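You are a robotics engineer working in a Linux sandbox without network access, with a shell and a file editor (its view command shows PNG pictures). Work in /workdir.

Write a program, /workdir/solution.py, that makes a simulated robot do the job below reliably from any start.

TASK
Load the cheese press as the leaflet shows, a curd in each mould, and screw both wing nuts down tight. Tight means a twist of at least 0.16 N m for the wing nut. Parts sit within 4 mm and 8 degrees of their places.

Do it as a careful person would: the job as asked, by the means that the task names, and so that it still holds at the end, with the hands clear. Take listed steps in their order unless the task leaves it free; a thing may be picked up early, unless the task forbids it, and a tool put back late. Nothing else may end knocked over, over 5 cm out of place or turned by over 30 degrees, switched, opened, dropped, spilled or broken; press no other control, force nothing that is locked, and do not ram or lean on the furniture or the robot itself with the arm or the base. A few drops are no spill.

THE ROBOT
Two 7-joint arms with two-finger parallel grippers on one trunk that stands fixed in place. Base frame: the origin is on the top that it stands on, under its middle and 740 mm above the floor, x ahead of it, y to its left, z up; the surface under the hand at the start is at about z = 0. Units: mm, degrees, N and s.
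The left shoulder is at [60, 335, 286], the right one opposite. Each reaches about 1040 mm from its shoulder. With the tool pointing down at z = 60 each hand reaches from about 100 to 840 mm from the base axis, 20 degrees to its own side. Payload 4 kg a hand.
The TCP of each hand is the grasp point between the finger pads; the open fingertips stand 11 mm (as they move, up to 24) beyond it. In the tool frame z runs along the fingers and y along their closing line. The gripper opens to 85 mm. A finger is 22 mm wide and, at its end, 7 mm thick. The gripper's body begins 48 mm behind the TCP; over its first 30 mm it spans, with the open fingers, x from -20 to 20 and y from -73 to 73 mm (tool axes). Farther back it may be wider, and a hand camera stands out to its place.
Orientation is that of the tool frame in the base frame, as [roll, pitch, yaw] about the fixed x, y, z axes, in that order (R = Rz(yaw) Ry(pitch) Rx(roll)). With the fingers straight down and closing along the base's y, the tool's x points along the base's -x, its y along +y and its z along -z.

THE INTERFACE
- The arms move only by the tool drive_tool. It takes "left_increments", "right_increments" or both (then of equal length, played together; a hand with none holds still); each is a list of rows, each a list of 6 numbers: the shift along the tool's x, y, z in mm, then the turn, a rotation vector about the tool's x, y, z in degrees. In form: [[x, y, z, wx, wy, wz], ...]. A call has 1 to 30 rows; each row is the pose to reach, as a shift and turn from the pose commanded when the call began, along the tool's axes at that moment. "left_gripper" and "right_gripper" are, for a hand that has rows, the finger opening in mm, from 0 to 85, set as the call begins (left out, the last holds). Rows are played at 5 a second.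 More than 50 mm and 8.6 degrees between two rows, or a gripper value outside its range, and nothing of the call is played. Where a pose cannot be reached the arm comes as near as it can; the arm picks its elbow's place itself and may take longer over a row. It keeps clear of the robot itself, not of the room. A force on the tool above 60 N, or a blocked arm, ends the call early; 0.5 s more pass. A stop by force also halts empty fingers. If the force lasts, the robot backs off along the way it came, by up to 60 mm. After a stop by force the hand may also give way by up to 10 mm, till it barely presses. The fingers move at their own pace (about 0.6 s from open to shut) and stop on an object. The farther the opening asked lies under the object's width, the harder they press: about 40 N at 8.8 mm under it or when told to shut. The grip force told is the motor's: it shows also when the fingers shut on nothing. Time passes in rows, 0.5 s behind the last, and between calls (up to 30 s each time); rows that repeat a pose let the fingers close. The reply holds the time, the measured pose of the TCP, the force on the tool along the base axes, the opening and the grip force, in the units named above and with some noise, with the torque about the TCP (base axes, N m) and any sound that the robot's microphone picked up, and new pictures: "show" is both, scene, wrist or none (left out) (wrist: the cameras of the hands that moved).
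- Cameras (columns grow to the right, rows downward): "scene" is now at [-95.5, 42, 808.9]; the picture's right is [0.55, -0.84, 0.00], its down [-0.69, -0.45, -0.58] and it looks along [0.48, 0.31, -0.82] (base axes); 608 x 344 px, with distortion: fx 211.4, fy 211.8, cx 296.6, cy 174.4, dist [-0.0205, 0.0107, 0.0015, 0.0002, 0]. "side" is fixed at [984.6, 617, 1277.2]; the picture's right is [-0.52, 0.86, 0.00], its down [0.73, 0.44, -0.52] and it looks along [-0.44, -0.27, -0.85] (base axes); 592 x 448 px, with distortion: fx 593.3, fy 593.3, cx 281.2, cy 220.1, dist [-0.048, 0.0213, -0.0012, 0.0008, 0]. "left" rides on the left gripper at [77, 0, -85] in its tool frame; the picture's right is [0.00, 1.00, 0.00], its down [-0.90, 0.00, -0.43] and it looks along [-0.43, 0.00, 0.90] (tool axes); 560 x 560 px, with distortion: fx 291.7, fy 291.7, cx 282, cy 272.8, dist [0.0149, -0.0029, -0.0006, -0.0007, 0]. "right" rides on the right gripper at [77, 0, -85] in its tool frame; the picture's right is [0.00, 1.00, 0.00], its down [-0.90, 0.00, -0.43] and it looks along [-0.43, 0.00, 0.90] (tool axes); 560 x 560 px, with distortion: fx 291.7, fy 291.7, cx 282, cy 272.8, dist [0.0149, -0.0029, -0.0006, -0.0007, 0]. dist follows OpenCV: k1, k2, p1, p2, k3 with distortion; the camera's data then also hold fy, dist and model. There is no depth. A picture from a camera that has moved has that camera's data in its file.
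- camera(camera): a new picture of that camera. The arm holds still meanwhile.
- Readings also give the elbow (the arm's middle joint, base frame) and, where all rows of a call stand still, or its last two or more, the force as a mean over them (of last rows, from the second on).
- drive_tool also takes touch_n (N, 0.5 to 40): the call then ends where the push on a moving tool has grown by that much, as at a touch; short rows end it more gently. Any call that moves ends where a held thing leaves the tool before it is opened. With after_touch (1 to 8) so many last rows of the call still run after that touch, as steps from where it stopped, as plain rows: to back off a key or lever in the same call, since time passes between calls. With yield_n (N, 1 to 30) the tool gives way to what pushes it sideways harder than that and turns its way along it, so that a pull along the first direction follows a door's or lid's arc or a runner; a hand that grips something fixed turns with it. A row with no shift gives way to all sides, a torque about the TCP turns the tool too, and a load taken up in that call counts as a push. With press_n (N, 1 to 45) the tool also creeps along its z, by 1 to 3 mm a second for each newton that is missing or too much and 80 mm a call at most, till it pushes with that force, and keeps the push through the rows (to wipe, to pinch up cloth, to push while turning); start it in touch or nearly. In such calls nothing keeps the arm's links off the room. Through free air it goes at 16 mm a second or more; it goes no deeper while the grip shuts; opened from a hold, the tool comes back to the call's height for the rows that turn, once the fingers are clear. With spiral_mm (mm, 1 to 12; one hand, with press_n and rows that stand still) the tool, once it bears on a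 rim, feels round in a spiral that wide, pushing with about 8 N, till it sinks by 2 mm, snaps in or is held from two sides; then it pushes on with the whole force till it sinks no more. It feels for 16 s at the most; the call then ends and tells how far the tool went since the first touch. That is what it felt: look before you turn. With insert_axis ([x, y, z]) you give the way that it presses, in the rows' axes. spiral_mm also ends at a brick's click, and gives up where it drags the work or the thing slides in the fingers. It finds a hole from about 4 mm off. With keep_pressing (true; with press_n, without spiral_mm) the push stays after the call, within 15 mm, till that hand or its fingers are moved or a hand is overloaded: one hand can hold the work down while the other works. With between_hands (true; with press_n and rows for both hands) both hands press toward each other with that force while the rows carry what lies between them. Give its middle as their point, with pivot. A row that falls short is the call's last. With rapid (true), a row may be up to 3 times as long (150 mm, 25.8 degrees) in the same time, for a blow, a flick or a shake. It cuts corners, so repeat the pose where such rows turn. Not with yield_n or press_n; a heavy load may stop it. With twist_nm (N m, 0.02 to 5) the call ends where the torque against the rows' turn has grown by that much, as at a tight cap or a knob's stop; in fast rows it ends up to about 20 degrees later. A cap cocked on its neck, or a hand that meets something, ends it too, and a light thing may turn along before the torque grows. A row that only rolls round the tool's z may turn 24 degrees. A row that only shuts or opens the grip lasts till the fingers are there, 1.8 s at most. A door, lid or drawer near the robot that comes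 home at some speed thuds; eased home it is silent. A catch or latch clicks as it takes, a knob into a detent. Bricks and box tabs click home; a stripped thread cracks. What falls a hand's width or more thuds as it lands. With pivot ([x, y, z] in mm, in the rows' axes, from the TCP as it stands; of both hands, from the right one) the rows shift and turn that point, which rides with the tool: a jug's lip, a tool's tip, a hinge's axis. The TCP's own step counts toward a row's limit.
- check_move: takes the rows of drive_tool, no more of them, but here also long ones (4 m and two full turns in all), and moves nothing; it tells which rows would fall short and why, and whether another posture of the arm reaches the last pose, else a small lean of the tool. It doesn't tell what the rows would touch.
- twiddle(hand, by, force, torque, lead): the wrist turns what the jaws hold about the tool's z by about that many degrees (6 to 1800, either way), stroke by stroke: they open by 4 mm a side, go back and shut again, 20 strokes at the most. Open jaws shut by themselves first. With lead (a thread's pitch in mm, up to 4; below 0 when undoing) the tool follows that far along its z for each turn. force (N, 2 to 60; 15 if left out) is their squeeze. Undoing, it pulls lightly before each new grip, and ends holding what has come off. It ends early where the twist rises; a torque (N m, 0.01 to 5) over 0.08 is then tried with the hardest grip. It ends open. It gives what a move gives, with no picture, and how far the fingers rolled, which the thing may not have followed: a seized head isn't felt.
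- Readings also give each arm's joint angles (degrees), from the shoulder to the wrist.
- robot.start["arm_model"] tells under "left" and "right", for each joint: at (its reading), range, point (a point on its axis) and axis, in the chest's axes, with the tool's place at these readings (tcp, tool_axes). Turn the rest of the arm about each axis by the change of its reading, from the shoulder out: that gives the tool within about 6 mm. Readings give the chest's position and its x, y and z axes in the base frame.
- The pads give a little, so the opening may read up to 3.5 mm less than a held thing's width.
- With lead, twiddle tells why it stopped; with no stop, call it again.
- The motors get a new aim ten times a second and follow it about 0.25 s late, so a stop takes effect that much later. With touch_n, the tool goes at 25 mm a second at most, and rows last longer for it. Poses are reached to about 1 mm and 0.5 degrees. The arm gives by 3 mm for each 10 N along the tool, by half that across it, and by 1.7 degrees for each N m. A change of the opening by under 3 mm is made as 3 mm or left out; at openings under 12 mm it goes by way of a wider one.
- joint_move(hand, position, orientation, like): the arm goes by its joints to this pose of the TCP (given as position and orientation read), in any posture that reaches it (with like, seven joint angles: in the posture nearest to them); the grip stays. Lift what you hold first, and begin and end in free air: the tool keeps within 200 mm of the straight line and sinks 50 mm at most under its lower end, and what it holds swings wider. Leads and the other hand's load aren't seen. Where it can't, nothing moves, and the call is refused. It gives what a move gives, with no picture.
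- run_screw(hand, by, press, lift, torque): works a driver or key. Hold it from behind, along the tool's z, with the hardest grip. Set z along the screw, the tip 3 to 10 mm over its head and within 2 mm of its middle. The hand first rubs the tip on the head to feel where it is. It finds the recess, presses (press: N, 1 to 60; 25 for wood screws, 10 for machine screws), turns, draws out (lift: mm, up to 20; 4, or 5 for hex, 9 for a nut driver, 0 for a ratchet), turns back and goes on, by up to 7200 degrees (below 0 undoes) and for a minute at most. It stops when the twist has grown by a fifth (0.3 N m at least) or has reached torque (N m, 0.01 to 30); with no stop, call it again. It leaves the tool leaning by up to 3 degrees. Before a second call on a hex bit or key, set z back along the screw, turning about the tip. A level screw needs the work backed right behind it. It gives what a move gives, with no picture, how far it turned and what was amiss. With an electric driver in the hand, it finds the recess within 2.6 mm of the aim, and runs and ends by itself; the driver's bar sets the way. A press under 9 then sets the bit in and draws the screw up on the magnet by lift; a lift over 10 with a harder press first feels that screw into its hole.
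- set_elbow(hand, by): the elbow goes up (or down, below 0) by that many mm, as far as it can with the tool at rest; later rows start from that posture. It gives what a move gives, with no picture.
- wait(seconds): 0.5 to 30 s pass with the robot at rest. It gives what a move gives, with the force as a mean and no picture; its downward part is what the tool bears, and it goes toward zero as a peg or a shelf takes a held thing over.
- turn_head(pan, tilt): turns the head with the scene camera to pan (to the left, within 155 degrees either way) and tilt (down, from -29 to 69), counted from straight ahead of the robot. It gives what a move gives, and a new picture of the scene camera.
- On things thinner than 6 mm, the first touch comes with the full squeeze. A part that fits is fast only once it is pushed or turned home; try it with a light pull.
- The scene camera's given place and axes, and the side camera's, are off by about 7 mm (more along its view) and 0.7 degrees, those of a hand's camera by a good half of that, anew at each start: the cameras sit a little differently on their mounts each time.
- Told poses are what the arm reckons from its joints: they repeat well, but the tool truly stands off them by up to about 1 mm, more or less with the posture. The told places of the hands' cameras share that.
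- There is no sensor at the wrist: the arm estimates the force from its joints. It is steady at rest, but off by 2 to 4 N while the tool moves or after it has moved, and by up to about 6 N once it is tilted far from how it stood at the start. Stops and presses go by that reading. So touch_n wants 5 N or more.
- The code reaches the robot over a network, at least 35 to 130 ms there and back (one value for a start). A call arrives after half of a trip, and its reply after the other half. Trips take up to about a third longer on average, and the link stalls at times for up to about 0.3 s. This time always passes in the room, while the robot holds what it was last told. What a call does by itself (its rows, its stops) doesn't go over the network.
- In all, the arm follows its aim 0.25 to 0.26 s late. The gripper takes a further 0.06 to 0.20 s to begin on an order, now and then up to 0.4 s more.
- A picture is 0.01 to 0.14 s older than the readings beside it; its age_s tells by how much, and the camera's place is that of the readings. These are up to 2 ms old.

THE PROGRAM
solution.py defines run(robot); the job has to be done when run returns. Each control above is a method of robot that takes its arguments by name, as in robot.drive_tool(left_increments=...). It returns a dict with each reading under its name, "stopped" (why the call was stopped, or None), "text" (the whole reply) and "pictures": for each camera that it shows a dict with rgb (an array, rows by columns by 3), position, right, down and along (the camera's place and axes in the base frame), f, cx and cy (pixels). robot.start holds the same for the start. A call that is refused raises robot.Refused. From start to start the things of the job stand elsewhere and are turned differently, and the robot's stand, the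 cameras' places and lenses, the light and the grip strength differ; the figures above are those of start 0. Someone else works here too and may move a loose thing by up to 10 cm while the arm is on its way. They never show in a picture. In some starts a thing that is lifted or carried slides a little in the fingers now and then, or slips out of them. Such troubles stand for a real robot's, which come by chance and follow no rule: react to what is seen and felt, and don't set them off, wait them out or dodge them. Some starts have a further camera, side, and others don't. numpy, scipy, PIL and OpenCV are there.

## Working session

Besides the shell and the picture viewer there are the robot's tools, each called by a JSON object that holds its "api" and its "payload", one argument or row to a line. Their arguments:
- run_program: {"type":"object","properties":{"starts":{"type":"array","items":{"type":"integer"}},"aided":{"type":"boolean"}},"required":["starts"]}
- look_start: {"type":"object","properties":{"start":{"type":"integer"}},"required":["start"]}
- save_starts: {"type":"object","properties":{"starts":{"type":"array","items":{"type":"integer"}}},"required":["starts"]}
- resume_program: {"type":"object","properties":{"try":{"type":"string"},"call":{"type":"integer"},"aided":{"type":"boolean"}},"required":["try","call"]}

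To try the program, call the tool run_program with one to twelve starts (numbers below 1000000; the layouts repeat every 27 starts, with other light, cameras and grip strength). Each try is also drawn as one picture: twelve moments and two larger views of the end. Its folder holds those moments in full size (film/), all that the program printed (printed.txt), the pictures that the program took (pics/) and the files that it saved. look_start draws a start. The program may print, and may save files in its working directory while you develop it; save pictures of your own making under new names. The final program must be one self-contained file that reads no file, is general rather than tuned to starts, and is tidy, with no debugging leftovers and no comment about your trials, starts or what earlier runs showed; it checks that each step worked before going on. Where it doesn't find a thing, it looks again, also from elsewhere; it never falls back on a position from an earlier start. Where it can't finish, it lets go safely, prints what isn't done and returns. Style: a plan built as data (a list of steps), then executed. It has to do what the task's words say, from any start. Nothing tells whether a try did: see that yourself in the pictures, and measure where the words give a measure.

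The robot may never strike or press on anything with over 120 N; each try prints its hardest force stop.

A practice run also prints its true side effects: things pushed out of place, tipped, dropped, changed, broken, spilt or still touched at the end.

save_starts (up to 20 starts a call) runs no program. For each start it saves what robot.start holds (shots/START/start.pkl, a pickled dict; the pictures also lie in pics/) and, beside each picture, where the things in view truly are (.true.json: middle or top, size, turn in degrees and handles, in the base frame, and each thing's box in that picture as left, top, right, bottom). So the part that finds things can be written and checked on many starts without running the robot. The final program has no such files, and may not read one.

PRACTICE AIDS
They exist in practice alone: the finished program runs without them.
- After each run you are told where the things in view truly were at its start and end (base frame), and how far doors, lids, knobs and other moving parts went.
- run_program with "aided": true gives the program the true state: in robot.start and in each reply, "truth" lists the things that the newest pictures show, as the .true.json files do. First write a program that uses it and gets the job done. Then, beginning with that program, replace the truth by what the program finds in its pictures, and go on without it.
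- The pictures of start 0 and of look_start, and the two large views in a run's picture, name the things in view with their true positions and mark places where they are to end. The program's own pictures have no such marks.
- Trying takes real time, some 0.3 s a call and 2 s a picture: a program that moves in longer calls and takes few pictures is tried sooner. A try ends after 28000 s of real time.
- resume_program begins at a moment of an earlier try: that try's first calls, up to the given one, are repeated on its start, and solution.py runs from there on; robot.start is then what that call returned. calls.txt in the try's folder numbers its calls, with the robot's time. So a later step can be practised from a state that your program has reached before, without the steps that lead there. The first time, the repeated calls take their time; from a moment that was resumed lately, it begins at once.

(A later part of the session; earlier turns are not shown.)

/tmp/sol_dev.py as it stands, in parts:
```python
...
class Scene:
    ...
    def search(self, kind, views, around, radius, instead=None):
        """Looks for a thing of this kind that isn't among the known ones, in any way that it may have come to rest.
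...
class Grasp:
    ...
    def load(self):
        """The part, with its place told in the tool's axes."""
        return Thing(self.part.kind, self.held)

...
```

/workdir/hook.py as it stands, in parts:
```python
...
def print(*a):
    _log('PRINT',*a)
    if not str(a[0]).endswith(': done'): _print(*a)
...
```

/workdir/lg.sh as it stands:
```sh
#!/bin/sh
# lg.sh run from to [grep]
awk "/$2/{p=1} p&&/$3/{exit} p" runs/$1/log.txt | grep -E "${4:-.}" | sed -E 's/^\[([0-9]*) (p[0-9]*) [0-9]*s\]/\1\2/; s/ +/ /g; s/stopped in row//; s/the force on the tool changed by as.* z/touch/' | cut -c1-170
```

{"api": "run_program", "payload": {
  "starts": [101,98,48,108,109,110,111,113,115,116],
  "aided": true
}}

```text
start 101: the program ran to its end; ended at 1092 s after 673 calls; force stops 0; side effects: none; picture: runs/039_start101/film.png
truly, at the start (base frame, mm): cheese press base middle [315.0, 147.0, 109.0], turned -110.0 degrees; whey tray middle [258.0, 483.0, 10.0], turned 151.0 degrees; pressing bar middle [179.0, -142.0, 10.0], turned -101.0 degrees; cheese mould middle [431.0, 531.0, 35.0], turned -150.0 degrees; fresh curd middle [666.0, 161.0, 27.0], turned 90.0 degrees; cheese follower middle [490.0, 222.0, 22.0], turned -74.0 degrees; coil spring middle [273.0, -323.0, 20.0], turned 87.0 degrees; thick washer middle [275.0, -234.0, 12.0], turned 12.0 degrees; cheese mould middle [428.0, 429.0, 35.0], turned 105.0 degrees; fresh curd middle [350.0, 625.0, 27.0], turned 51.0 degrees; cheese follower middle [509.0, 36.0, 22.0], turned 68.0 degrees; coil spring middle [159.0, 65.0, 20.0], turned 135.0 degrees; thick washer middle [324.0, -270.0, 4.0], turned -111.0 degrees; wing nut middle [92.0, 126.0, 10.0], turned -2.0 degrees; wing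 nut middle [417.0, 11.0, 10.0], turned 154.0 degrees; slate board middle [538.0, 401.0, 4.0], turned -104.0 degrees
truly, at the end (base frame, mm): cheese press base middle [315.0, 146.0, 109.0], turned -109.0 degrees; whey tray middle [315.0, 145.0, 45.0], turned 71.0 degrees; pressing bar middle [316.0, 147.0, 151.0], turned -109.0 degrees; cheese mould middle [328.0, 183.0, 74.0], turned 155.0 degrees; fresh curd middle [302.0, 107.0, 70.0], turned 62.0 degrees; cheese follower middle [302.0, 107.0, 119.0], turned -102.0 degrees; coil spring middle [353.0, 251.0, 181.0], turned 150.0 degrees; thick washer middle [278.0, 40.0, 205.0], turned 24.0 degrees; cheese mould middle [302.0, 107.0, 74.0], turned 47.0 degrees; fresh curd middle [327.0, 183.0, 70.0], turned -20.0 degrees; cheese follower middle [328.0, 183.0, 119.0], turned 92.0 degrees; coil spring middle [279.0, 40.0, 181.0], turned 123.0 degrees; thick washer middle [353.0, 252.0, 205.0], turned -59.0 degrees; wing nut middle [352.0, 252.0, 221.0], turned 55.0 degrees; wing nut middle [278.0, 41.0, 221.0], turned -56.0 degrees; leaflet middle [493.0, -269.0, 133.0], turned -106.0 degrees
The press is loaded and both wing nuts are tight.

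start 98: the program ran to its end; ended at 1315 s after 791 calls; force stops 0; side effects: none; picture: runs/039_start98/film.png
truly, at the start (base frame, mm): cheese press base middle [367.0, -173.0, 109.0], turned -79.0 degrees; whey tray middle [184.0, 127.0, 10.0], turned -130.0 degrees; pressing bar middle [324.0, -533.0, 10.0], turned -82.0 degrees; cheese mould middle [426.0, 290.0, 35.0], turned -143.0 degrees; fresh curd middle [399.0, 87.0, 27.0], turned 26.0 degrees; cheese follower middle [201.0, -69.0, 22.0], turned -71.0 degrees; coil spring middle [228.0, -332.0, 20.0], turned 136.0 degrees; thick washer middle [545.0, -153.0, 4.0], turned 160.0 degrees; cheese mould middle [461.0, 183.0, 35.0], turned -166.0 degrees; fresh curd middle [628.0, 103.0, 27.0], turned -66.0 degrees; cheese follower middle [571.0, -227.0, 22.0], turned -171.0 degrees; coil spring middle [203.0, -175.0, 20.0], turned -40.0 degrees; thick washer middle [459.0, -468.0, 4.0], turned 134.0 degrees; wing nut middle [468.0, -642.0, 10.0], turned 70.0 degrees; wing nut middle [153.0, -305.0, 10.0], turned -66.0 degrees; peg board middle [392.0, -474.0, 12.0], turned -86.0 degrees
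truly, at the end (base frame, mm): cheese press base middle [368.0, -173.0, 109.0], turned -79.0 degrees; whey tray middle [367.0, -172.0, 45.0], turned -79.0 degrees; pressing bar middle [369.0, -172.0, 151.0], turned -79.0 degrees; cheese mould middle [359.0, -133.0, 74.0], turned 175.0 degrees; fresh curd middle [374.0, -211.0, 70.0], turned 3.0 degrees; cheese follower middle [359.0, -133.0, 119.0], turned -57.0 degrees; coil spring middle [391.0, -283.0, 181.0], turned 180.0 degrees; thick washer middle [389.0, -283.0, 205.0], turned 148.0 degrees; cheese mould middle [375.0, -212.0, 74.0], turned 163.0 degrees; fresh curd middle [359.0, -134.0, 70.0], turned -101.0 degrees; cheese follower middle [375.0, -212.0, 119.0], turned -163.0 degrees; coil spring middle [347.0, -64.0, 181.0], turned -23.0 degrees; thick washer middle [346.0, -63.0, 205.0], turned -165.0 degrees; wing nut middle [390.0, -282.0, 221.0], turned 74.0 degrees; wing nut middle [346.0, -63.0, 221.0], turned -65.0 degrees; peg board middle [392.0, -474.0, 12.0], turned -86.0 degrees
fit the tray: stopped in row 4 (right hand): the held thing left the tool; the commanded pose is now the measured one
fit the first mould: the mould is not where it was
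fit the first spring: the left arm fell short by 6 mm
fit the first wing nut: stopped in row 5 (left hand): the held thing left the tool; the commanded pose is now the measured one
The press is loaded and both wing nuts are tight.

start 48: the program ran to its end; ended at 1324 s after 792 calls; force stops 0; side effects: none; picture: runs/039_start48/film.png
truly, at the start (base frame, mm): cheese press base middle [493.0, 189.0, 109.0], turned 7.0 degrees; whey tray middle [245.0, 504.0, 10.0], turned -177.0 degrees; pressing bar middle [145.0, -127.0, 10.0], turned -64.0 degrees; cheese mould middle [361.0, 713.0, 35.0], turned -21.0 degrees; fresh curd middle [254.0, 646.0, 27.0], turned -173.0 degrees; cheese follower middle [174.0, 148.0, 22.0], turned 101.0 degrees; coil spring middle [398.0, -317.0, 20.0], turned 159.0 degrees; thick washer middle [430.0, -54.0, 4.0], turned -95.0 degrees; cheese mould middle [602.0, 476.0, 35.0], turned -176.0 degrees; fresh curd middle [394.0, 367.0, 27.0], turned 117.0 degrees; cheese follower middle [294.0, 303.0, 22.0], turned 76.0 degrees; coil spring middle [452.0, 23.0, 20.0], turned 96.0 degrees; thick washer middle [422.0, -191.0, 4.0], turned -151.0 degrees; wing nut middle [257.0, 87.0, 10.0], turned 102.0 degrees; wing nut middle [494.0, -158.0, 10.0], turned 57.0 degrees; slate board middle [494.0, 473.0, 4.0], turned -90.0 degrees
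truly, at the end (base frame, mm): cheese press base middle [493.0, 189.0, 109.0], turned 7.0 degrees; whey tray middle [494.0, 188.0, 45.0], turned -173.0 degrees; pressing bar middle [494.0, 189.0, 151.0], turned 7.0 degrees; cheese mould middle [533.0, 193.0, 74.0], turned -88.0 degrees; fresh curd middle [532.0, 193.0, 70.0], turned 102.0 degrees; cheese follower middle [533.0, 193.0, 119.0], turned 30.0 degrees; coil spring middle [605.0, 201.0, 181.0], turned -154.0 degrees; thick washer middle [382.0, 176.0, 205.0], turned -78.0 degrees; cheese mould middle [454.0, 183.0, 74.0], turned 146.0 degrees; fresh curd middle [452.0, 184.0, 70.0], turned 90.0 degrees; cheese follower middle [454.0, 183.0, 119.0], turned 57.0 degrees; coil spring middle [381.0, 175.0, 181.0], turned 105.0 degrees; thick washer middle [605.0, 202.0, 205.0], turned -113.0 degrees; wing nut middle [382.0, 176.0, 221.0], turned -50.0 degrees; wing nut middle [604.0, 202.0, 221.0], turned 50.0 degrees; slate board middle [494.0, 473.0, 4.0], turned -90.0 degrees
fit the bar: the fingers did not get hold of it
fit the bar: it does not sit at its place
The press is loaded and both wing nuts are tight.

start 108: the program ran to its end; ended at 1394 s after 839 calls; force stops 0; side effects: none; picture: runs/039_start108/film.png
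truly, at the start (base frame, mm): cheese press base middle [289.0, 248.0, 109.0], turned -82.0 degrees; whey tray middle [184.0, 608.0, 10.0], turned 105.0 degrees; pressing bar middle [280.0, -46.0, 10.0], turned -79.0 degrees; cheese mould middle [161.0, 226.0, 35.0], turned -164.0 degrees; fresh curd middle [296.0, 631.0, 27.0], turned -3.0 degrees; cheese follower middle [558.0, 432.0, 22.0], turned -135.0 degrees; coil spring middle [374.0, 78.0, 20.0], turned 10.0 degrees; thick washer middle [429.0, 92.0, 4.0], turned 111.0 degrees; cheese mould middle [371.0, 733.0, 35.0], turned 138.0 degrees; fresh curd middle [581.0, 591.0, 27.0], turned -85.0 degrees; cheese follower middle [447.0, 259.0, 22.0], turned 43.0 degrees; coil spring middle [381.0, 343.0, 20.0], turned -25.0 degrees; thick washer middle [120.0, 140.0, 4.0], turned 52.0 degrees; wing nut middle [108.0, 36.0, 10.0], turned -127.0 degrees; wing nut middle [374.0, -210.0, 10.0], turned 133.0 degrees; slate board middle [408.0, 560.0, 4.0], turned -81.0 degrees
truly, at the end (base frame, mm): cheese press base middle [289.0, 248.0, 109.0], turned -82.0 degrees; whey tray middle [289.0, 248.0, 45.0], turned 98.0 degrees; pressing bar middle [290.0, 247.0, 151.0], turned -82.0 degrees; cheese mould middle [284.0, 287.0, 74.0], turned 105.0 degrees; fresh curd middle [294.0, 209.0, 70.0], turned -77.0 degrees; cheese follower middle [284.0, 287.0, 119.0], turned -137.0 degrees; coil spring middle [305.0, 137.0, 181.0], turned 17.0 degrees; thick washer middle [304.0, 137.0, 205.0], turned 124.0 degrees; cheese mould middle [295.0, 209.0, 74.0], turned 77.0 degrees; fresh curd middle [285.0, 287.0, 70.0], turned -130.0 degrees; cheese follower middle [295.0, 209.0, 119.0], turned 11.0 degrees; coil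 spring middle [274.0, 360.0, 181.0], turned -25.0 degrees; thick washer middle [274.0, 359.0, 205.0], turned -2.0 degrees; wing nut middle [274.0, 359.0, 221.0], turned 71.0 degrees; wing nut middle [304.0, 137.0, 221.0], turned 31.0 degrees; slate board middle [408.0, 560.0, 4.0], turned -81.0 degrees
fit the tray: it slipped out of the fingers
fit the first mould: stopped in row 11 (left hand): the held thing left the tool; the commanded pose is now the measured one
fit the second mould: it slipped out of the fingers
fit the first follower: the follower is not where it was
fit the second follower: stopped in row 4 (left hand): the held thing left the tool; the commanded pose is now the measured one
fit the second wing nut: stopped in row 5 (left hand): the held thing left the tool; the commanded pose is now the measured one
The press is loaded and both wing nuts are tight.

start 109: the program ran to its end; ended at 1766 s after 998 calls; force stops 0; side effects: none; picture: runs/039_start109/film.png
truly, at the start (base frame, mm): cheese press base middle [315.0, -86.0, 109.0], turned -99.0 degrees; whey tray middle [134.0, 163.0, 10.0], turned -109.0 degrees; pressing bar middle [226.0, -404.0, 10.0], turned -99.0 degrees; cheese mould middle [285.0, 444.0, 35.0], turned 37.0 degrees; fresh curd middle [413.0, 177.0, 27.0], turned -156.0 degrees; cheese follower middle [406.0, 434.0, 22.0], turned -20.0 degrees; coil spring middle [358.0, -315.0, 20.0], turned -120.0 degrees; thick washer middle [148.0, -190.0, 4.0], turned -13.0 degrees; cheese mould middle [456.0, -1.0, 35.0], turned 14.0 degrees; fresh curd middle [531.0, -89.0, 27.0], turned 27.0 degrees; cheese follower middle [613.0, 6.0, 22.0], turned 99.0 degrees; coil spring middle [276.0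, -525.0, 9.0], turned -29.0 degrees; thick washer middle [162.0, -258.0, 4.0], turned 14.0 degrees; wing nut middle [419.0, -305.0, 10.0], turned -133.0 degrees; wing nut middle [419.0, -221.0, 10.0], turned -111.0 degrees; leaflet middle [562.0, -422.0, 133.0], turned -98.0 degrees
truly, at the end (base frame, mm): cheese press base middle [316.0, -86.0, 109.0], turned -98.0 degrees; whey tray middle [316.0, -85.0, 45.0], turned -98.0 degrees; pressing bar middle [315.0, -87.0, 151.0], turned -98.0 degrees; cheese mould middle [323.0, -47.0, 74.0], turned -45.0 degrees; cheese follower middle [323.0, -47.0, 119.0], turned -86.0 degrees; coil spring middle [300.0, -197.0, 181.0], turned -127.0 degrees; thick washer middle [300.0, -197.0, 205.0], turned 4.0 degrees; cheese mould middle [311.0, -126.0, 74.0], turned -9.0 degrees; fresh curd middle [310.0, -125.0, 70.0], turned 39.0 degrees; cheese follower middle [311.0, -126.0, 119.0], turned 109.0 degrees; coil spring middle [333.0, 25.0, 181.0], turned 119.0 degrees; thick washer middle [332.0, 25.0, 205.0], turned 67.0 degrees; wing nut middle [299.0, -197.0, 221.0], turned -84.0 degrees; wing nut middle [552.0, -110.0, 8.0], turned -58.0 degrees; peg board middle [300.0, -387.0, 12.0], turned -98.0 degrees; leaflet middle [562.0, -422.0, 133.0], turned -98.0 degrees
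fit the tray: the whey tray is not where it was
fit the first wing nut: stopped in row 8 (left hand): the held thing left the tool; the commanded pose is now the measured one
fit the second wing nut: no hand can take it as it lies
fit the second wing nut: it slipped out of the fingers
fit the second wing nut: no hand can take it as it lies
Stopped: the wing nut was not found. Not done: fit the second wing nut, tighten the second wing nut.

start 110: the program ran to its end; ended at 1167 s after 670 calls; force stops 0; side effects: none; picture: runs/039_start110/film.png
truly, at the start (base frame, mm): cheese press base middle [344.0, -106.0, 109.0], turned -179.0 degrees; whey tray middle [213.0, 117.0, 10.0], turned -154.0 degrees; pressing bar middle [263.0, -373.0, 10.0], turned -87.0 degrees; cheese mould middle [213.0, 496.0, 35.0], turned 67.0 degrees; fresh curd middle [524.0, 427.0, 27.0], turned -5.0 degrees; cheese follower middle [166.0, 281.0, 22.0], turned 78.0 degrees; coil spring middle [305.0, -250.0, 20.0], turned -173.0 degrees; thick washer middle [442.0, -278.0, 4.0], turned 115.0 degrees; cheese mould middle [669.0, 225.0, 35.0], turned -88.0 degrees; fresh curd middle [330.0, 381.0, 27.0], turned 73.0 degrees; cheese follower middle [285.0, 285.0, 22.0], turned -157.0 degrees; coil spring middle [405.0, -503.0, 20.0], turned -106.0 degrees; thick washer middle [325.0, -459.0, 4.0], turned 104.0 degrees; wing nut middle [466.0, -209.0, 10.0], turned -6.0 degrees; wing nut middle [464.0, -359.0, 10.0], turned 120.0 degrees; peg board middle [374.0, -327.0, 12.0], turned -86.0 degrees
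truly, at the end (base frame, mm): cheese press base middle [344.0, -106.0, 109.0], turned -179.0 degrees; whey tray middle [344.0, -106.0, 45.0], turned -179.0 degrees; pressing bar middle [344.0, -106.0, 151.0], turned 1.0 degrees; cheese mould middle [383.0, -106.0, 74.0], turned -113.0 degrees; fresh curd middle [303.0, -107.0, 70.0], turned -78.0 degrees; cheese follower middle [384.0, -106.0, 119.0], turned 40.0 degrees; coil spring middle [232.0, -107.0, 181.0], turned -176.0 degrees; thick washer middle [232.0, -107.0, 205.0], turned 101.0 degrees; cheese mould middle [304.0, -106.0, 74.0], turned -138.0 degrees; fresh curd middle [383.0, -107.0, 70.0], turned -4.0 degrees; cheese follower middle [304.0, -106.0, 119.0], turned 175.0 degrees; coil spring middle [456.0, -105.0, 181.0], turned -56.0 degrees; thick washer middle [456.0, -104.0, 205.0], turned 160.0 degrees; wing nut middle [232.0, -108.0, 221.0], turned 3.0 degrees; wing nut middle [456.0, -105.0, 221.0], turned -156.0 degrees; peg board middle [374.0, -327.0, 12.0], turned -86.0 degrees
The press is loaded and both wing nuts are tight.

start 111: the program ran to its end; ended at 1186 s after 726 calls; force stops 0; side effects: none; picture: runs/039_start111/film.png
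truly, at the start (base frame, mm): cheese press base middle [318.0, 122.0, 109.0], turned 77.0 degrees; whey tray middle [281.0, 419.0, 10.0], turned -92.0 degrees; pressing bar middle [254.0, -272.0, 10.0], turned 85.0 degrees; cheese mould middle [322.0, 632.0, 35.0], turned -84.0 degrees; fresh curd middle [161.0, 350.0, 27.0], turned 154.0 degrees; cheese follower middle [514.0, 206.0, 22.0], turned 15.0 degrees; coil spring middle [120.0, -111.0, 20.0], turned -51.0 degrees; thick washer middle [57.0, -92.0, 4.0], turned 3.0 degrees; cheese mould middle [387.0, 482.0, 35.0], turned -109.0 degrees; fresh curd middle [591.0, 444.0, 27.0], turned -145.0 degrees; cheese follower middle [381.0, 367.0, 22.0], turned -68.0 degrees; coil spring middle [400.0, -290.0, 20.0], turned -137.0 degrees; thick washer middle [88.0, -7.0, 4.0], turned -122.0 degrees; wing nut middle [457.0, 119.0, 10.0], turned 62.0 degrees; wing nut middle [248.0, -72.0, 10.0], turned -101.0 degrees; peg board middle [342.0, -171.0, 12.0], turned -90.0 degrees
truly, at the end (base frame, mm): cheese press base middle [318.0, 122.0, 109.0], turned 77.0 degrees; whey tray middle [318.0, 122.0, 45.0], turned -103.0 degrees; pressing bar middle [318.0, 121.0, 151.0], turned 77.0 degrees; cheese mould middle [327.0, 160.0, 74.0], turned -165.0 degrees; fresh curd middle [327.0, 160.0, 70.0], turned 141.0 degrees; cheese follower middle [309.0, 82.0, 119.0], turned -11.0 degrees; coil spring middle [342.0, 232.0, 181.0], turned 28.0 degrees; thick washer middle [343.0, 231.0, 205.0], turned 84.0 degrees; cheese mould middle [309.0, 82.0, 74.0], turned 180.0 degrees; fresh curd middle [309.0, 81.0, 70.0], turned 159.0 degrees; cheese follower middle [326.0, 160.0, 119.0], turned -105.0 degrees; coil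 spring middle [292.0, 12.0, 181.0], turned -130.0 degrees; thick washer middle [292.0, 13.0, 205.0], turned -172.0 degrees; wing nut middle [343.0, 231.0, 221.0], turned 51.0 degrees; wing nut middle [293.0, 13.0, 221.0], turned 11.0 degrees; slate board middle [486.0, 433.0, 4.0], turned -90.0 degrees
fit the second curd: the curd is not where it was
fit the second spring: it slipped out of the fingers
fit the first washer: stopped in row 3 (right hand): the held thing left the tool; the commanded pose is now the measured one
The press is loaded and both wing nuts are tight.

start 113: the program ran to its end; ended at 1189 s after 708 calls; force stops 0; side effects: none; picture: runs/039_start113/film.png
truly, at the start (base frame, mm): cheese press base middle [550.0, -134.0, 109.0], turned 91.0 degrees; whey tray middle [202.0, -196.0, 10.0], turned 145.0 degrees; pressing bar middle [793.0, -164.0, 10.0], turned 7.0 degrees; cheese mould middle [17.0, 112.0, 35.0], turned -110.0 degrees; fresh curd middle [253.0, 108.0, 35.0], turned 131.0 degrees; cheese follower middle [422.0, 0.0, 22.0], turned -22.0 degrees; coil spring middle [396.0, -168.0, 20.0], turned 105.0 degrees; thick washer middle [698.0, -26.0, 12.0], turned -54.0 degrees; cheese mould middle [128.0, 19.0, 35.0], turned 28.0 degrees; fresh curd middle [438.0, 257.0, 27.0], turned -38.0 degrees; cheese follower middle [492.0, 150.0, 22.0], turned 129.0 degrees; coil spring middle [784.0, -95.0, 20.0], turned 9.0 degrees; thick washer middle [708.0, -261.0, 4.0], turned -103.0 degrees; wing nut middle [796.0, 20.0, 10.0], turned 8.0 degrees; wing nut middle [994.0, -93.0, 10.0], turned -88.0 degrees; slate board middle [201.0, 123.0, 4.0], turned -4.0 degrees
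truly, at the end (base frame, mm): cheese press base middle [554.0, -136.0, 109.0], turned 92.0 degrees; whey tray middle [555.0, -137.0, 45.0], turned -88.0 degrees; pressing bar middle [554.0, -137.0, 151.0], turned 92.0 degrees; cheese mould middle [556.0, -176.0, 74.0], turned -6.0 degrees; fresh curd middle [554.0, -97.0, 70.0], turned 89.0 degrees; cheese follower middle [554.0, -97.0, 119.0], turned -40.0 degrees; coil spring middle [558.0, -249.0, 181.0], turned 82.0 degrees; thick washer middle [550.0, -24.0, 205.0], turned -58.0 degrees; cheese mould middle [554.0, -97.0, 74.0], turned 0.0 degrees; fresh curd middle [555.0, -177.0, 70.0], turned -77.0 degrees; cheese follower middle [556.0, -176.0, 119.0], turned 97.0 degrees; coil spring middle [551.0, -25.0, 181.0], turned 24.0 degrees; thick washer middle [558.0, -248.0, 205.0], turned -100.0 degrees; wing nut middle [551.0, -24.0, 221.0], turned 35.0 degrees; wing nut middle [557.0, -248.0, 221.0], turned -120.0 degrees
fit the first mould: the mould is not where it was
The press is loaded and both wing nuts are tight.

start 115: the program ran to its end; ended at 1221 s after 761 calls; force stops 0; side effects: none; picture: runs/039_start115/film.png
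truly, at the start (base frame, mm): cheese press base middle [552.0, -160.0, 109.0], turned -164.0 degrees; whey tray middle [182.0, -161.0, 10.0], turned 64.0 degrees; pressing bar middle [804.0, -233.0, 10.0], turned 74.0 degrees; cheese mould middle [86.0, 144.0, 35.0], turned 148.0 degrees; fresh curd middle [377.0, 29.0, 27.0], turned 106.0 degrees; cheese follower middle [366.0, 276.0, 22.0], turned 116.0 degrees; coil spring middle [554.0, 119.0, 20.0], turned -32.0 degrees; thick washer middle [885.0, 83.0, 4.0], turned 2.0 degrees; cheese mould middle [219.0, 43.0, 35.0], turned -128.0 degrees; fresh curd middle [275.0, 330.0, 27.0], turned 164.0 degrees; cheese follower middle [472.0, 64.0, 22.0], turned 85.0 degrees; coil spring middle [521.0, 197.0, 20.0], turned 83.0 degrees; thick washer middle [619.0, 25.0, 4.0], turned -51.0 degrees; wing nut middle [771.0, 127.0, 10.0], turned -19.0 degrees; wing nut middle [781.0, 70.0, 10.0], turned 1.0 degrees; leaflet middle [789.0, 263.0, 133.0], turned -1.0 degrees
truly, at the end (base frame, mm): cheese press base middle [554.0, -163.0, 109.0], turned -167.0 degrees; whey tray middle [555.0, -162.0, 45.0], turned -166.0 degrees; pressing bar middle [555.0, -163.0, 151.0], turned 13.0 degrees; cheese mould middle [516.0, -172.0, 74.0], turned 115.0 degrees; fresh curd middle [593.0, -153.0, 70.0], turned 77.0 degrees; cheese follower middle [516.0, -172.0, 119.0], turned 69.0 degrees; coil spring middle [446.0, -188.0, 181.0], turned -55.0 degrees; thick washer middle [664.0, -137.0, 205.0], turned -16.0 degrees; cheese mould middle [594.0, -153.0, 74.0], turned -178.0 degrees; fresh curd middle [515.0, -172.0, 70.0], turned 110.0 degrees; cheese follower middle [594.0, -153.0, 119.0], turned 52.0 degrees; coil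 spring middle [664.0, -136.0, 181.0], turned 50.0 degrees; thick washer middle [445.0, -188.0, 205.0], turned -65.0 degrees; wing nut middle [445.0, -188.0, 221.0], turned -84.0 degrees; wing nut middle [663.0, -137.0, 221.0], turned 89.0 degrees
fit the second curd: stopped in row 5 (right hand): the held thing left the tool; the commanded pose is now the measured one
fit the first wing nut: it slipped out of the fingers
The press is loaded and both wing nuts are tight.

start 116: the program ran to its end; ended at 1244 s after 749 calls; force stops 0; side effects: none; picture: runs/039_start116/film.png
truly, at the start (base frame, mm): cheese press base middle [292.0, 203.0, 109.0], turned -96.0 degrees; whey tray middle [220.0, 533.0, 10.0], turned 9.0 degrees; pressing bar middle [208.0, -101.0, 10.0], turned -90.0 degrees; cheese mould middle [624.0, 488.0, 35.0], turned 84.0 degrees; fresh curd middle [453.0, 273.0, 27.0], turned 155.0 degrees; cheese follower middle [575.0, 247.0, 22.0], turned 58.0 degrees; coil spring middle [340.0, -272.0, 20.0], turned 164.0 degrees; thick washer middle [401.0, -241.0, 4.0], turned -29.0 degrees; cheese mould middle [506.0, 673.0, 35.0], turned -72.0 degrees; fresh curd middle [429.0, 190.0, 27.0], turned -101.0 degrees; cheese follower middle [383.0, 417.0, 22.0], turned -85.0 degrees; coil spring middle [59.0, 92.0, 20.0], turned 49.0 degrees; thick washer middle [85.0, 202.0, 4.0], turned 114.0 degrees; wing nut middle [155.0, 177.0, 10.0], turned -59.0 degrees; wing nut middle [373.0, -158.0, 10.0], turned 121.0 degrees; leaflet middle [570.0, -107.0, 133.0], turned -96.0 degrees
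truly, at the end (base frame, mm): cheese press base middle [291.0, 202.0, 109.0], turned -97.0 degrees; whey tray middle [291.0, 202.0, 45.0], turned -96.0 degrees; pressing bar middle [291.0, 203.0, 151.0], turned -97.0 degrees; cheese mould middle [295.0, 243.0, 74.0], turned 42.0 degrees; fresh curd middle [286.0, 165.0, 70.0], turned 129.0 degrees; cheese follower middle [295.0, 243.0, 119.0], turned 49.0 degrees; coil spring middle [278.0, 91.0, 181.0], turned -179.0 degrees; thick washer middle [278.0, 91.0, 205.0], turned -18.0 degrees; cheese mould middle [286.0, 164.0, 74.0], turned -146.0 degrees; fresh curd middle [296.0, 243.0, 70.0], turned -86.0 degrees; cheese follower middle [286.0, 164.0, 119.0], turned -132.0 degrees; coil spring middle [304.0, 314.0, 181.0], turned -33.0 degrees; thick washer middle [305.0, 314.0, 205.0], turned 79.0 degrees; wing nut middle [305.0, 313.0, 221.0], turned 66.0 degrees; wing nut middle [278.0, 91.0, 221.0], turned 20.0 degrees; slate board middle [496.0, 494.0, 4.0], turned -95.0 degrees
fit the tray: the fingers did not get hold of it
fit the second wing nut: it lies otherwise than was thought
The press is loaded and both wing nuts are tight.
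```

```bash
cd /workdir; ./lg.sh 039_start109 "fit the first wing" "tighten" "plan|PRINT|search|pick"; ./lg.sh 039_start109 "fit the second wing" "ZZZ" | sed 's/np.float64//g; s/array//' | head -60
```

```text
455p78 plan left [ 419.7 -220.9 9.6] tilt 90 hl [-20.6 0. ] [476.5 -96.1 22.6] hl [60. -0.] 6.06
470p80 picked w 47.90 F 26.80 strain 22.10
477p80 plan left [479.5 -89.7 9.2] tilt 90 hl [-119.7 -35. ] [490.9 -79.1 25.1] hl [-135. 54.9] 4.08
492p82 picked w 47.90 F 27.20 strain 6.70
495p82 PRINT fit the first wing nut:  8 (left hand): the held thing left the tool; the commanded pose is now the measured one
508p84 search wing nut 2 160 (array([ 551.8, -106.6, 5.6]), 126, np.float64(0.7), 0.63, 'err [-1.2 0.4 -2.4] ttilt 122 dyaw -0.8')
508p84 plan right [ 419.7 -305. 9.6] tilt 90 hl [-42.1 -12. ] [356.6 153.4 24.4] hl [-45. -12.] 7.51
526p86 picked w 47.90 F 27.90 strain 3.80
534p86 plan right [359.9 150.2 9.1] tilt 90 hl [135.2 -35. ] [373.4 142.4 25. ] hl [150. 55.2] 5.00
548p88 picked w 47.90 F 27.00 strain 18.60
557p88 plan right [359.7 150.5 12. ] tilt 0 hl [58.1 0. ] final hl [141.5 0. ] 0.72
571p90 picked w 19.10 F 29.50 strain 17.70
657p92 ===== fit the second wing nut
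667p95 search wing nut 3 160 (([ 552.6, -108.6, 7.7]), 133, (0.67), (0.41), 'err [-0.4 -1.6 -0.3] ttilt 122 dyaw 0.8')
683p100 search wing nut 8 330 (([ 552.5, -108.3, 8. ]), 131, (0.72), (0.46), 'err [-0.5 -1.3 0. ] ttilt 122 dyaw 0.8')
683p100 PRINT fit the second wing nut: no hand can take it as it lies
683p100 ===== fit the second wing nut
683p100 plan left [ 552.5 -108.3 8. ] tilt 131 hl [ 36.7 -12. ] [507.3 -62.7 26. ] hl [45. 28.6] 6.82
691p101 refine wing nut 0.69 [0.7 2.5 1.5] tilt 128.12 err [0.2 1.2 1.5] ttilt 122 dyaw -0.7
693p102 refine wing nut 0.81 [1.4 0.8 1.5] tilt 128.97 err [1.6 1.9 3.4] ttilt 122 dyaw -4.8
702p102 picked w 38.90 F 1.50 strain 6.00
703p102 PRINT fit the second wing nut: it slipped out of the fingers
704p102 ===== fit the second wing nut
713p104 search wing nut 2 160 (([ 551.7, -109. , 4.3]), 128, (0.77), (0.36), 'err [-0.3 1. -3.7] ttilt 122 dyaw 0.4')
736p109 search wing nut 7 330 (([ 551.2, -109.5, 6.8]), 128, (0.73), (0.38), 'err [-0.8 0.5 -1.2] ttilt 122 dyaw -0.1')
789p132 search wing nut 30 900 (([ 551.4, -109.9, 7.1]), 128, (0.71), (0.38), 'err [-0.6 0.1 -0.9] ttilt 122 dyaw 0.2')
801p135 search wing nut 3 160 (([ 551.7, -111.2, 7.5]), 132, (0.67), (0.24), 'err [-0.3 -1.2 -0.5] ttilt 122 dyaw 1.1')
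821p140 search wing nut 8 330 (([ 551.7, -110.9, 7.9]), 131, (0.71), (0.27), 'err [-0.3 -0.9 -0.1] ttilt 122 dyaw 0.9')
873p163 search wing nut 31 900 (([ 551.6, -110.5, 7.5]), 129, (0.7), (0.25), 'err [-0.4 -0.5 -0.5] ttilt 122 dyaw 0.5')
895p172 search wing nut 40 900 (([ 551.7, -110.6, 7.6]), 129, (0.71), (0.25), 'err [-0.3 -0.6 -0.4] ttilt 122 dyaw 0.6')
895p172 PRINT fit the second wing nut: no hand can take it as it lies
895p172 ===== fit the second wing nut
908p175 search wing nut 3 160 (([ 551.7, -111.1, 8.3]), 133, (0.66), (0.15), 'err [-0.3 -1.1 0.3] ttilt 122 dyaw 1.5')
923p180 search wing nut 8 330 (([ 551.8, -110.3, 8.4]), 127, (0.72), (0.17), 'err [-0.2 -0.3 0.4] ttilt 122 dyaw -0.4')
975p203 search wing nut 31 900 (([ 551.7, -110.6, 7.5]), 130, (0.69), (0.15), 'err [-0.3 -0.6 -0.5] ttilt 122 dyaw 0.8')
997p212 search wing nut 40 900 (([ 551.7, -110.6, 7.5]), 129, (0.7), (0.15), 'err [-0.3 -0.6 -0.5] ttilt 122 dyaw 0.8')
997p212 PRINT Stopped: the wing nut was not found. Not done: fit the second wing nut, tighten the second wing nut.
998p212 END cpu 212.64
```

```bash
cd /workdir && ./lg.sh 039_start48 "fit the bar" "fit the first spr" | grep -v " press " | sed 's/np.float64//g; s/array//' | head -60
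```

```text
258p50 ===== fit the bar
258p50 plan left [ 145.2 -126.8 10. ] tilt 0 hl [-64.3 -0. ] final hl [ 6.6 -0. ] 1.28
267p51 refine pressing bar 0.81 [-0.2 -0.2 0. ] tilt 0.00 err [ 0. -0. 0.] ttilt 0 dyaw -0.4
269p52 refine pressing bar 0.78 [-0.1 -0.4 0. ] tilt 0.00 err [-0. -0.4 0. ] ttilt 0 dyaw -0.4
278p52 PRINT fit the bar: the fingers did not get hold of it
298p55 search pressing bar 3 160 (([ 227.6, -154. , 10.5]), 1, (0.86), (0.82), 'err [-0.4 0. 0.5] ttilt 0 dyaw -0.3')
298p55 ===== fit the bar
298p55 plan left [ 227.6 -154. 10.5] tilt 1 hl [-62.3 -0.1] final hl [6.6 0. ] 0.65
307p56 refine pressing bar 0.82 [ 0.2 -0.3 -0.5] tilt 0.00 err [-0.2 -0.2 0. ] ttilt 0 dyaw -0.2
309p57 refine pressing bar 0.79 [-0.2 -0.3 0. ] tilt 0.00 err [-0.3 -0.5 0. ] ttilt 0 dyaw -0.3
318p57 picked w 36.10 F 19.50 strain 27.32
323p58 hold 0.76 0.77 0.75 0.75 d [-0. 0.2 -0. ] rot [0. 0.1 0. ] err [0.3 0.1 0.3] ttilt 0 dyaw -0.3
328p58 lower {'slowly': 10} 0.00 F [0.7, -0.9, -0.7]
331p59 seated 1 0.59 [ 0.3 -0. 0. ] err [ 0.5 -0.7 -4. ] ttilt 5 dyaw -0.5
336p60 seated 1 0.61 [1.1 0.2 0. ] err [ 1.1 -0.5 -4. ] ttilt 5 dyaw 0.3
337p61 seated 1 0.60 [1.1 0.3 0. ] err [ 1.1 -0.5 -4. ] ttilt 5 dyaw 0.3
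345p63 seated 3 0.52 [0. 0.5 0. ] err [ 0. -0.3 -4. ] ttilt 5 dyaw 0.6
345p63 askew 0.78 [-0.4 0.1 5.4] 4.74
345p63 PRINT fit the bar: it does not sit at its place
345p63 ===== fit the bar
345p63 plan left [492.6 188.8 156.4] tilt 5 hl [6.5 4. ] final hl [6.7 0. ] 0.17
349p64 refine pressing bar 0.83 [-0.1 0.1 0.5] tilt 5.21 err [-0.4 -0.1 1.9] ttilt 5 dyaw 0.5
351p65 refine pressing bar 0.77 [-0.2 0.1 0.7] tilt 9.13 err [-0.6 0.2 3.1] ttilt 5 dyaw 0.5
358p65 picked w 36.10 F 19.90 strain 4.40
362p66 hold 0.57 0.75 0.71 0.58 d [0. 0.5 1.1] rot [-0. 1.1 -0. ] err [-0.9 -0.7 0.9] ttilt 0 dyaw -0.2
367p66 lower {'slowly': 10} 0.00 F [2.1, 1.1, 3.0]
370p67 seated 1 0.57 [0.8 0.5 0. ] err [ 0.9 -0.3 -4. ] ttilt 5 dyaw -0.6
375p68 seated 1 0.56 [0.4 0.2 0. ] err [ 0.2 -0.9 -4. ] ttilt 5 dyaw -0.4
380p69 seated 1 0.85 [0.5 1.3 0. ] err [-0.8 -0.9 -0. ] ttilt 0 dyaw -0.4
381p70 seated 1 0.85 [0.5 1.3 0. ] err [-0.8 -0.8 -0. ] ttilt 0 dyaw -0.4
```

```bash
cd /workdir && grep -B3 "fell short" runs/039_start98/log.txt runs/032_start73/log.txt runs/033_start85/log.txt | cut -c1-200 | grep -E "PRINT|plan"; python3 - <<'E'
import pickle,re
for run,s in (('039_start98','left'),('032_start73','right'),('033_start85','right')):
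  n=int(re.search(r'\[(\d+) [^\]]*\] PRINT[^\n]*fell short',open(f'runs/{run}/log.txt').read())[1])
  T=pickle.load(open(f'runs/{run}/trail.pkl','rb'))
  for i in range(n-4,n+2):
    t=T[i-1]
    if s+'_position' in t: print(i,t['time'],t['name'][:4],t['args'],t[s+'_position'],t[s+'_orientation'],t[s+'_joint angles'],t[s+'_elbow'],t[s+'_ft_force'])
  print()
E
```

```text
runs/039_start98/log.txt-[354 p69 578s] plan left [ 228.7 -331.7   19.3] tilt 0 hl [-113.2   24. ] final hl [-100.7   24. ] 0.86
runs/039_start98/log.txt:[360 p69 592s] PRINT fit the first spring: the left arm fell short by 6 mm
runs/032_start73/log.txt-[192 p37 326s] plan right [390.2 246.1  22. ] tilt 0 hl [78.9 12. ] final hl [93.8 12. ] 0.30
runs/032_start73/log.txt:[202 p38 347s] PRINT fit the first follower: the right arm fell short by 6 mm
runs/033_start85/log.txt-[170 p35 286s] plan right [281.5 308.3  27. ] tilt 0 hl [84.7 12. ] final hl [75. 12.] 0.38
runs/033_start85/log.txt:[181 p35 312s] PRINT fit the second curd: the right arm fell short by 7 mm
356 584.1 driv {} [275.9, 548.0, 354.8] [-179.9, -0.3, 15.0] [-37.0, -1.1, 8.5, 98.8, 0.1, 82.0, 30.5] [51.0, 330.1, 706.8] [0.0, -1.1, 0.7]
357 586.0 join {'hand': 'right', 'position': [279.30310216782976, -549.3031021678297, 350.0], 'orientation': [180.0, 0.0, -14.999999999999996], 'like': [-44.99999999999999, -0.10858717393678527, 0.0, 98.74856235911052, -0.0, 81.36002481482626, 29.999999999999993]} [275.9, 548.0, 354.8] [-179.9, -0.3, 15.0] [-37.0, -1.1, 8.5, 98.8, 0.1, 82.0, 30.5] [51.0, 330.1, 706.8] [0.2, -1.1, 0.6]
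359 589.5 driv {'left_gripper': 33.0} [486.4, 373.2, 312.4] [-179.7, -7.8, -25.9] [-15.9, 12.4, -8.7, 92.1, -2.3, 68.9, 34.1] [144.8, 360.0, 697.1] [-1.0, 0.9, 0.8]
360 592.1 driv {'touch_n': 15} [464.7, 414.2, 314.7] [180.0, -6.6, -19.8] [-19.5, 11.0, -5.9, 93.3, -2.7, 70.3, 34.4] [133.0, 361.9, 699.0] [-0.6, -0.8, 0.7]

198 339.8 driv {} [554.2, -185.0, 258.0] [179.8, -6.8, 39.6] [9.2, 26.2, -8.4, 82.4, 1.4, 65.3, 22.5] [243.1, -306.0, 664.0] [1.1, 0.2, -0.3]
199 342.7 driv {} [510.1, 66.9, 208.0] [179.9, -9.6, 62.0] [31.7, 38.6, -14.5, 71.8, 6.7, 61.5, 16.8] [285.1, -197.9, 615.9] [1.2, 0.4, 0.6]
200 345.4 driv {} [393.0, 242.6, 162.4] [-179.8, -11.5, 78.7] [49.9, 48.6, -17.3, 62.1, 10.5, 60.0, 14.0] [266.8, -92.9, 566.1] [2.1, 0.8, -0.6]
202 347.1 driv {} [394.3, 241.2, 97.1] [-179.8, -11.5, 78.7] [49.8, 52.5, -16.4, 66.8, 11.4, 51.4, 13.6] [279.0, -80.1, 544.0] [3.4, 0.6, 0.9]

177 300.2 driv {'right_gripper': 63.0} [487.3, -371.3, 333.8] [-179.6, -4.1, 18.1] [-1.8, 13.6, 7.1, 86.0, -3.9, 77.0, 27.5] [159.2, -338.1, 695.1] [-0.7, -2.2, 0.0]
178 303.5 driv {} [535.2, -99.1, 343.8] [-179.8, -7.4, 45.4] [21.0, 25.1, -5.2, 67.9, -0.4, 80.1, 19.8] [228.0, -271.0, 667.2] [-1.1, -1.0, -0.4]
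179 306.7 driv {} [457.5, 121.5, 233.2] [-179.9, -10.0, 65.0] [40.9, 36.9, -11.2, 69.6, 4.3, 64.5, 14.1] [253.9, -169.2, 623.1] [-2.0, -0.4, 0.3]
180 309.8 driv {} [280.5, 307.4, 191.0] [-180.0, -12.3, 84.7] [63.0, 47.9, -14.7, 57.5, 9.1, 63.7, 9.6] [205.9, -55.0, 569.1] [-0.5, -0.3, 1.9]
181 312.5 driv {'touch_n': 15} [318.8, 277.2, 195.5] [180.0, -12.0, 81.5] [58.7, 45.7, -14.4, 60.9, 8.4, 62.7, 10.5] [221.2, -76.2, 580.8] [0.7, -0.1, 1.7]
```

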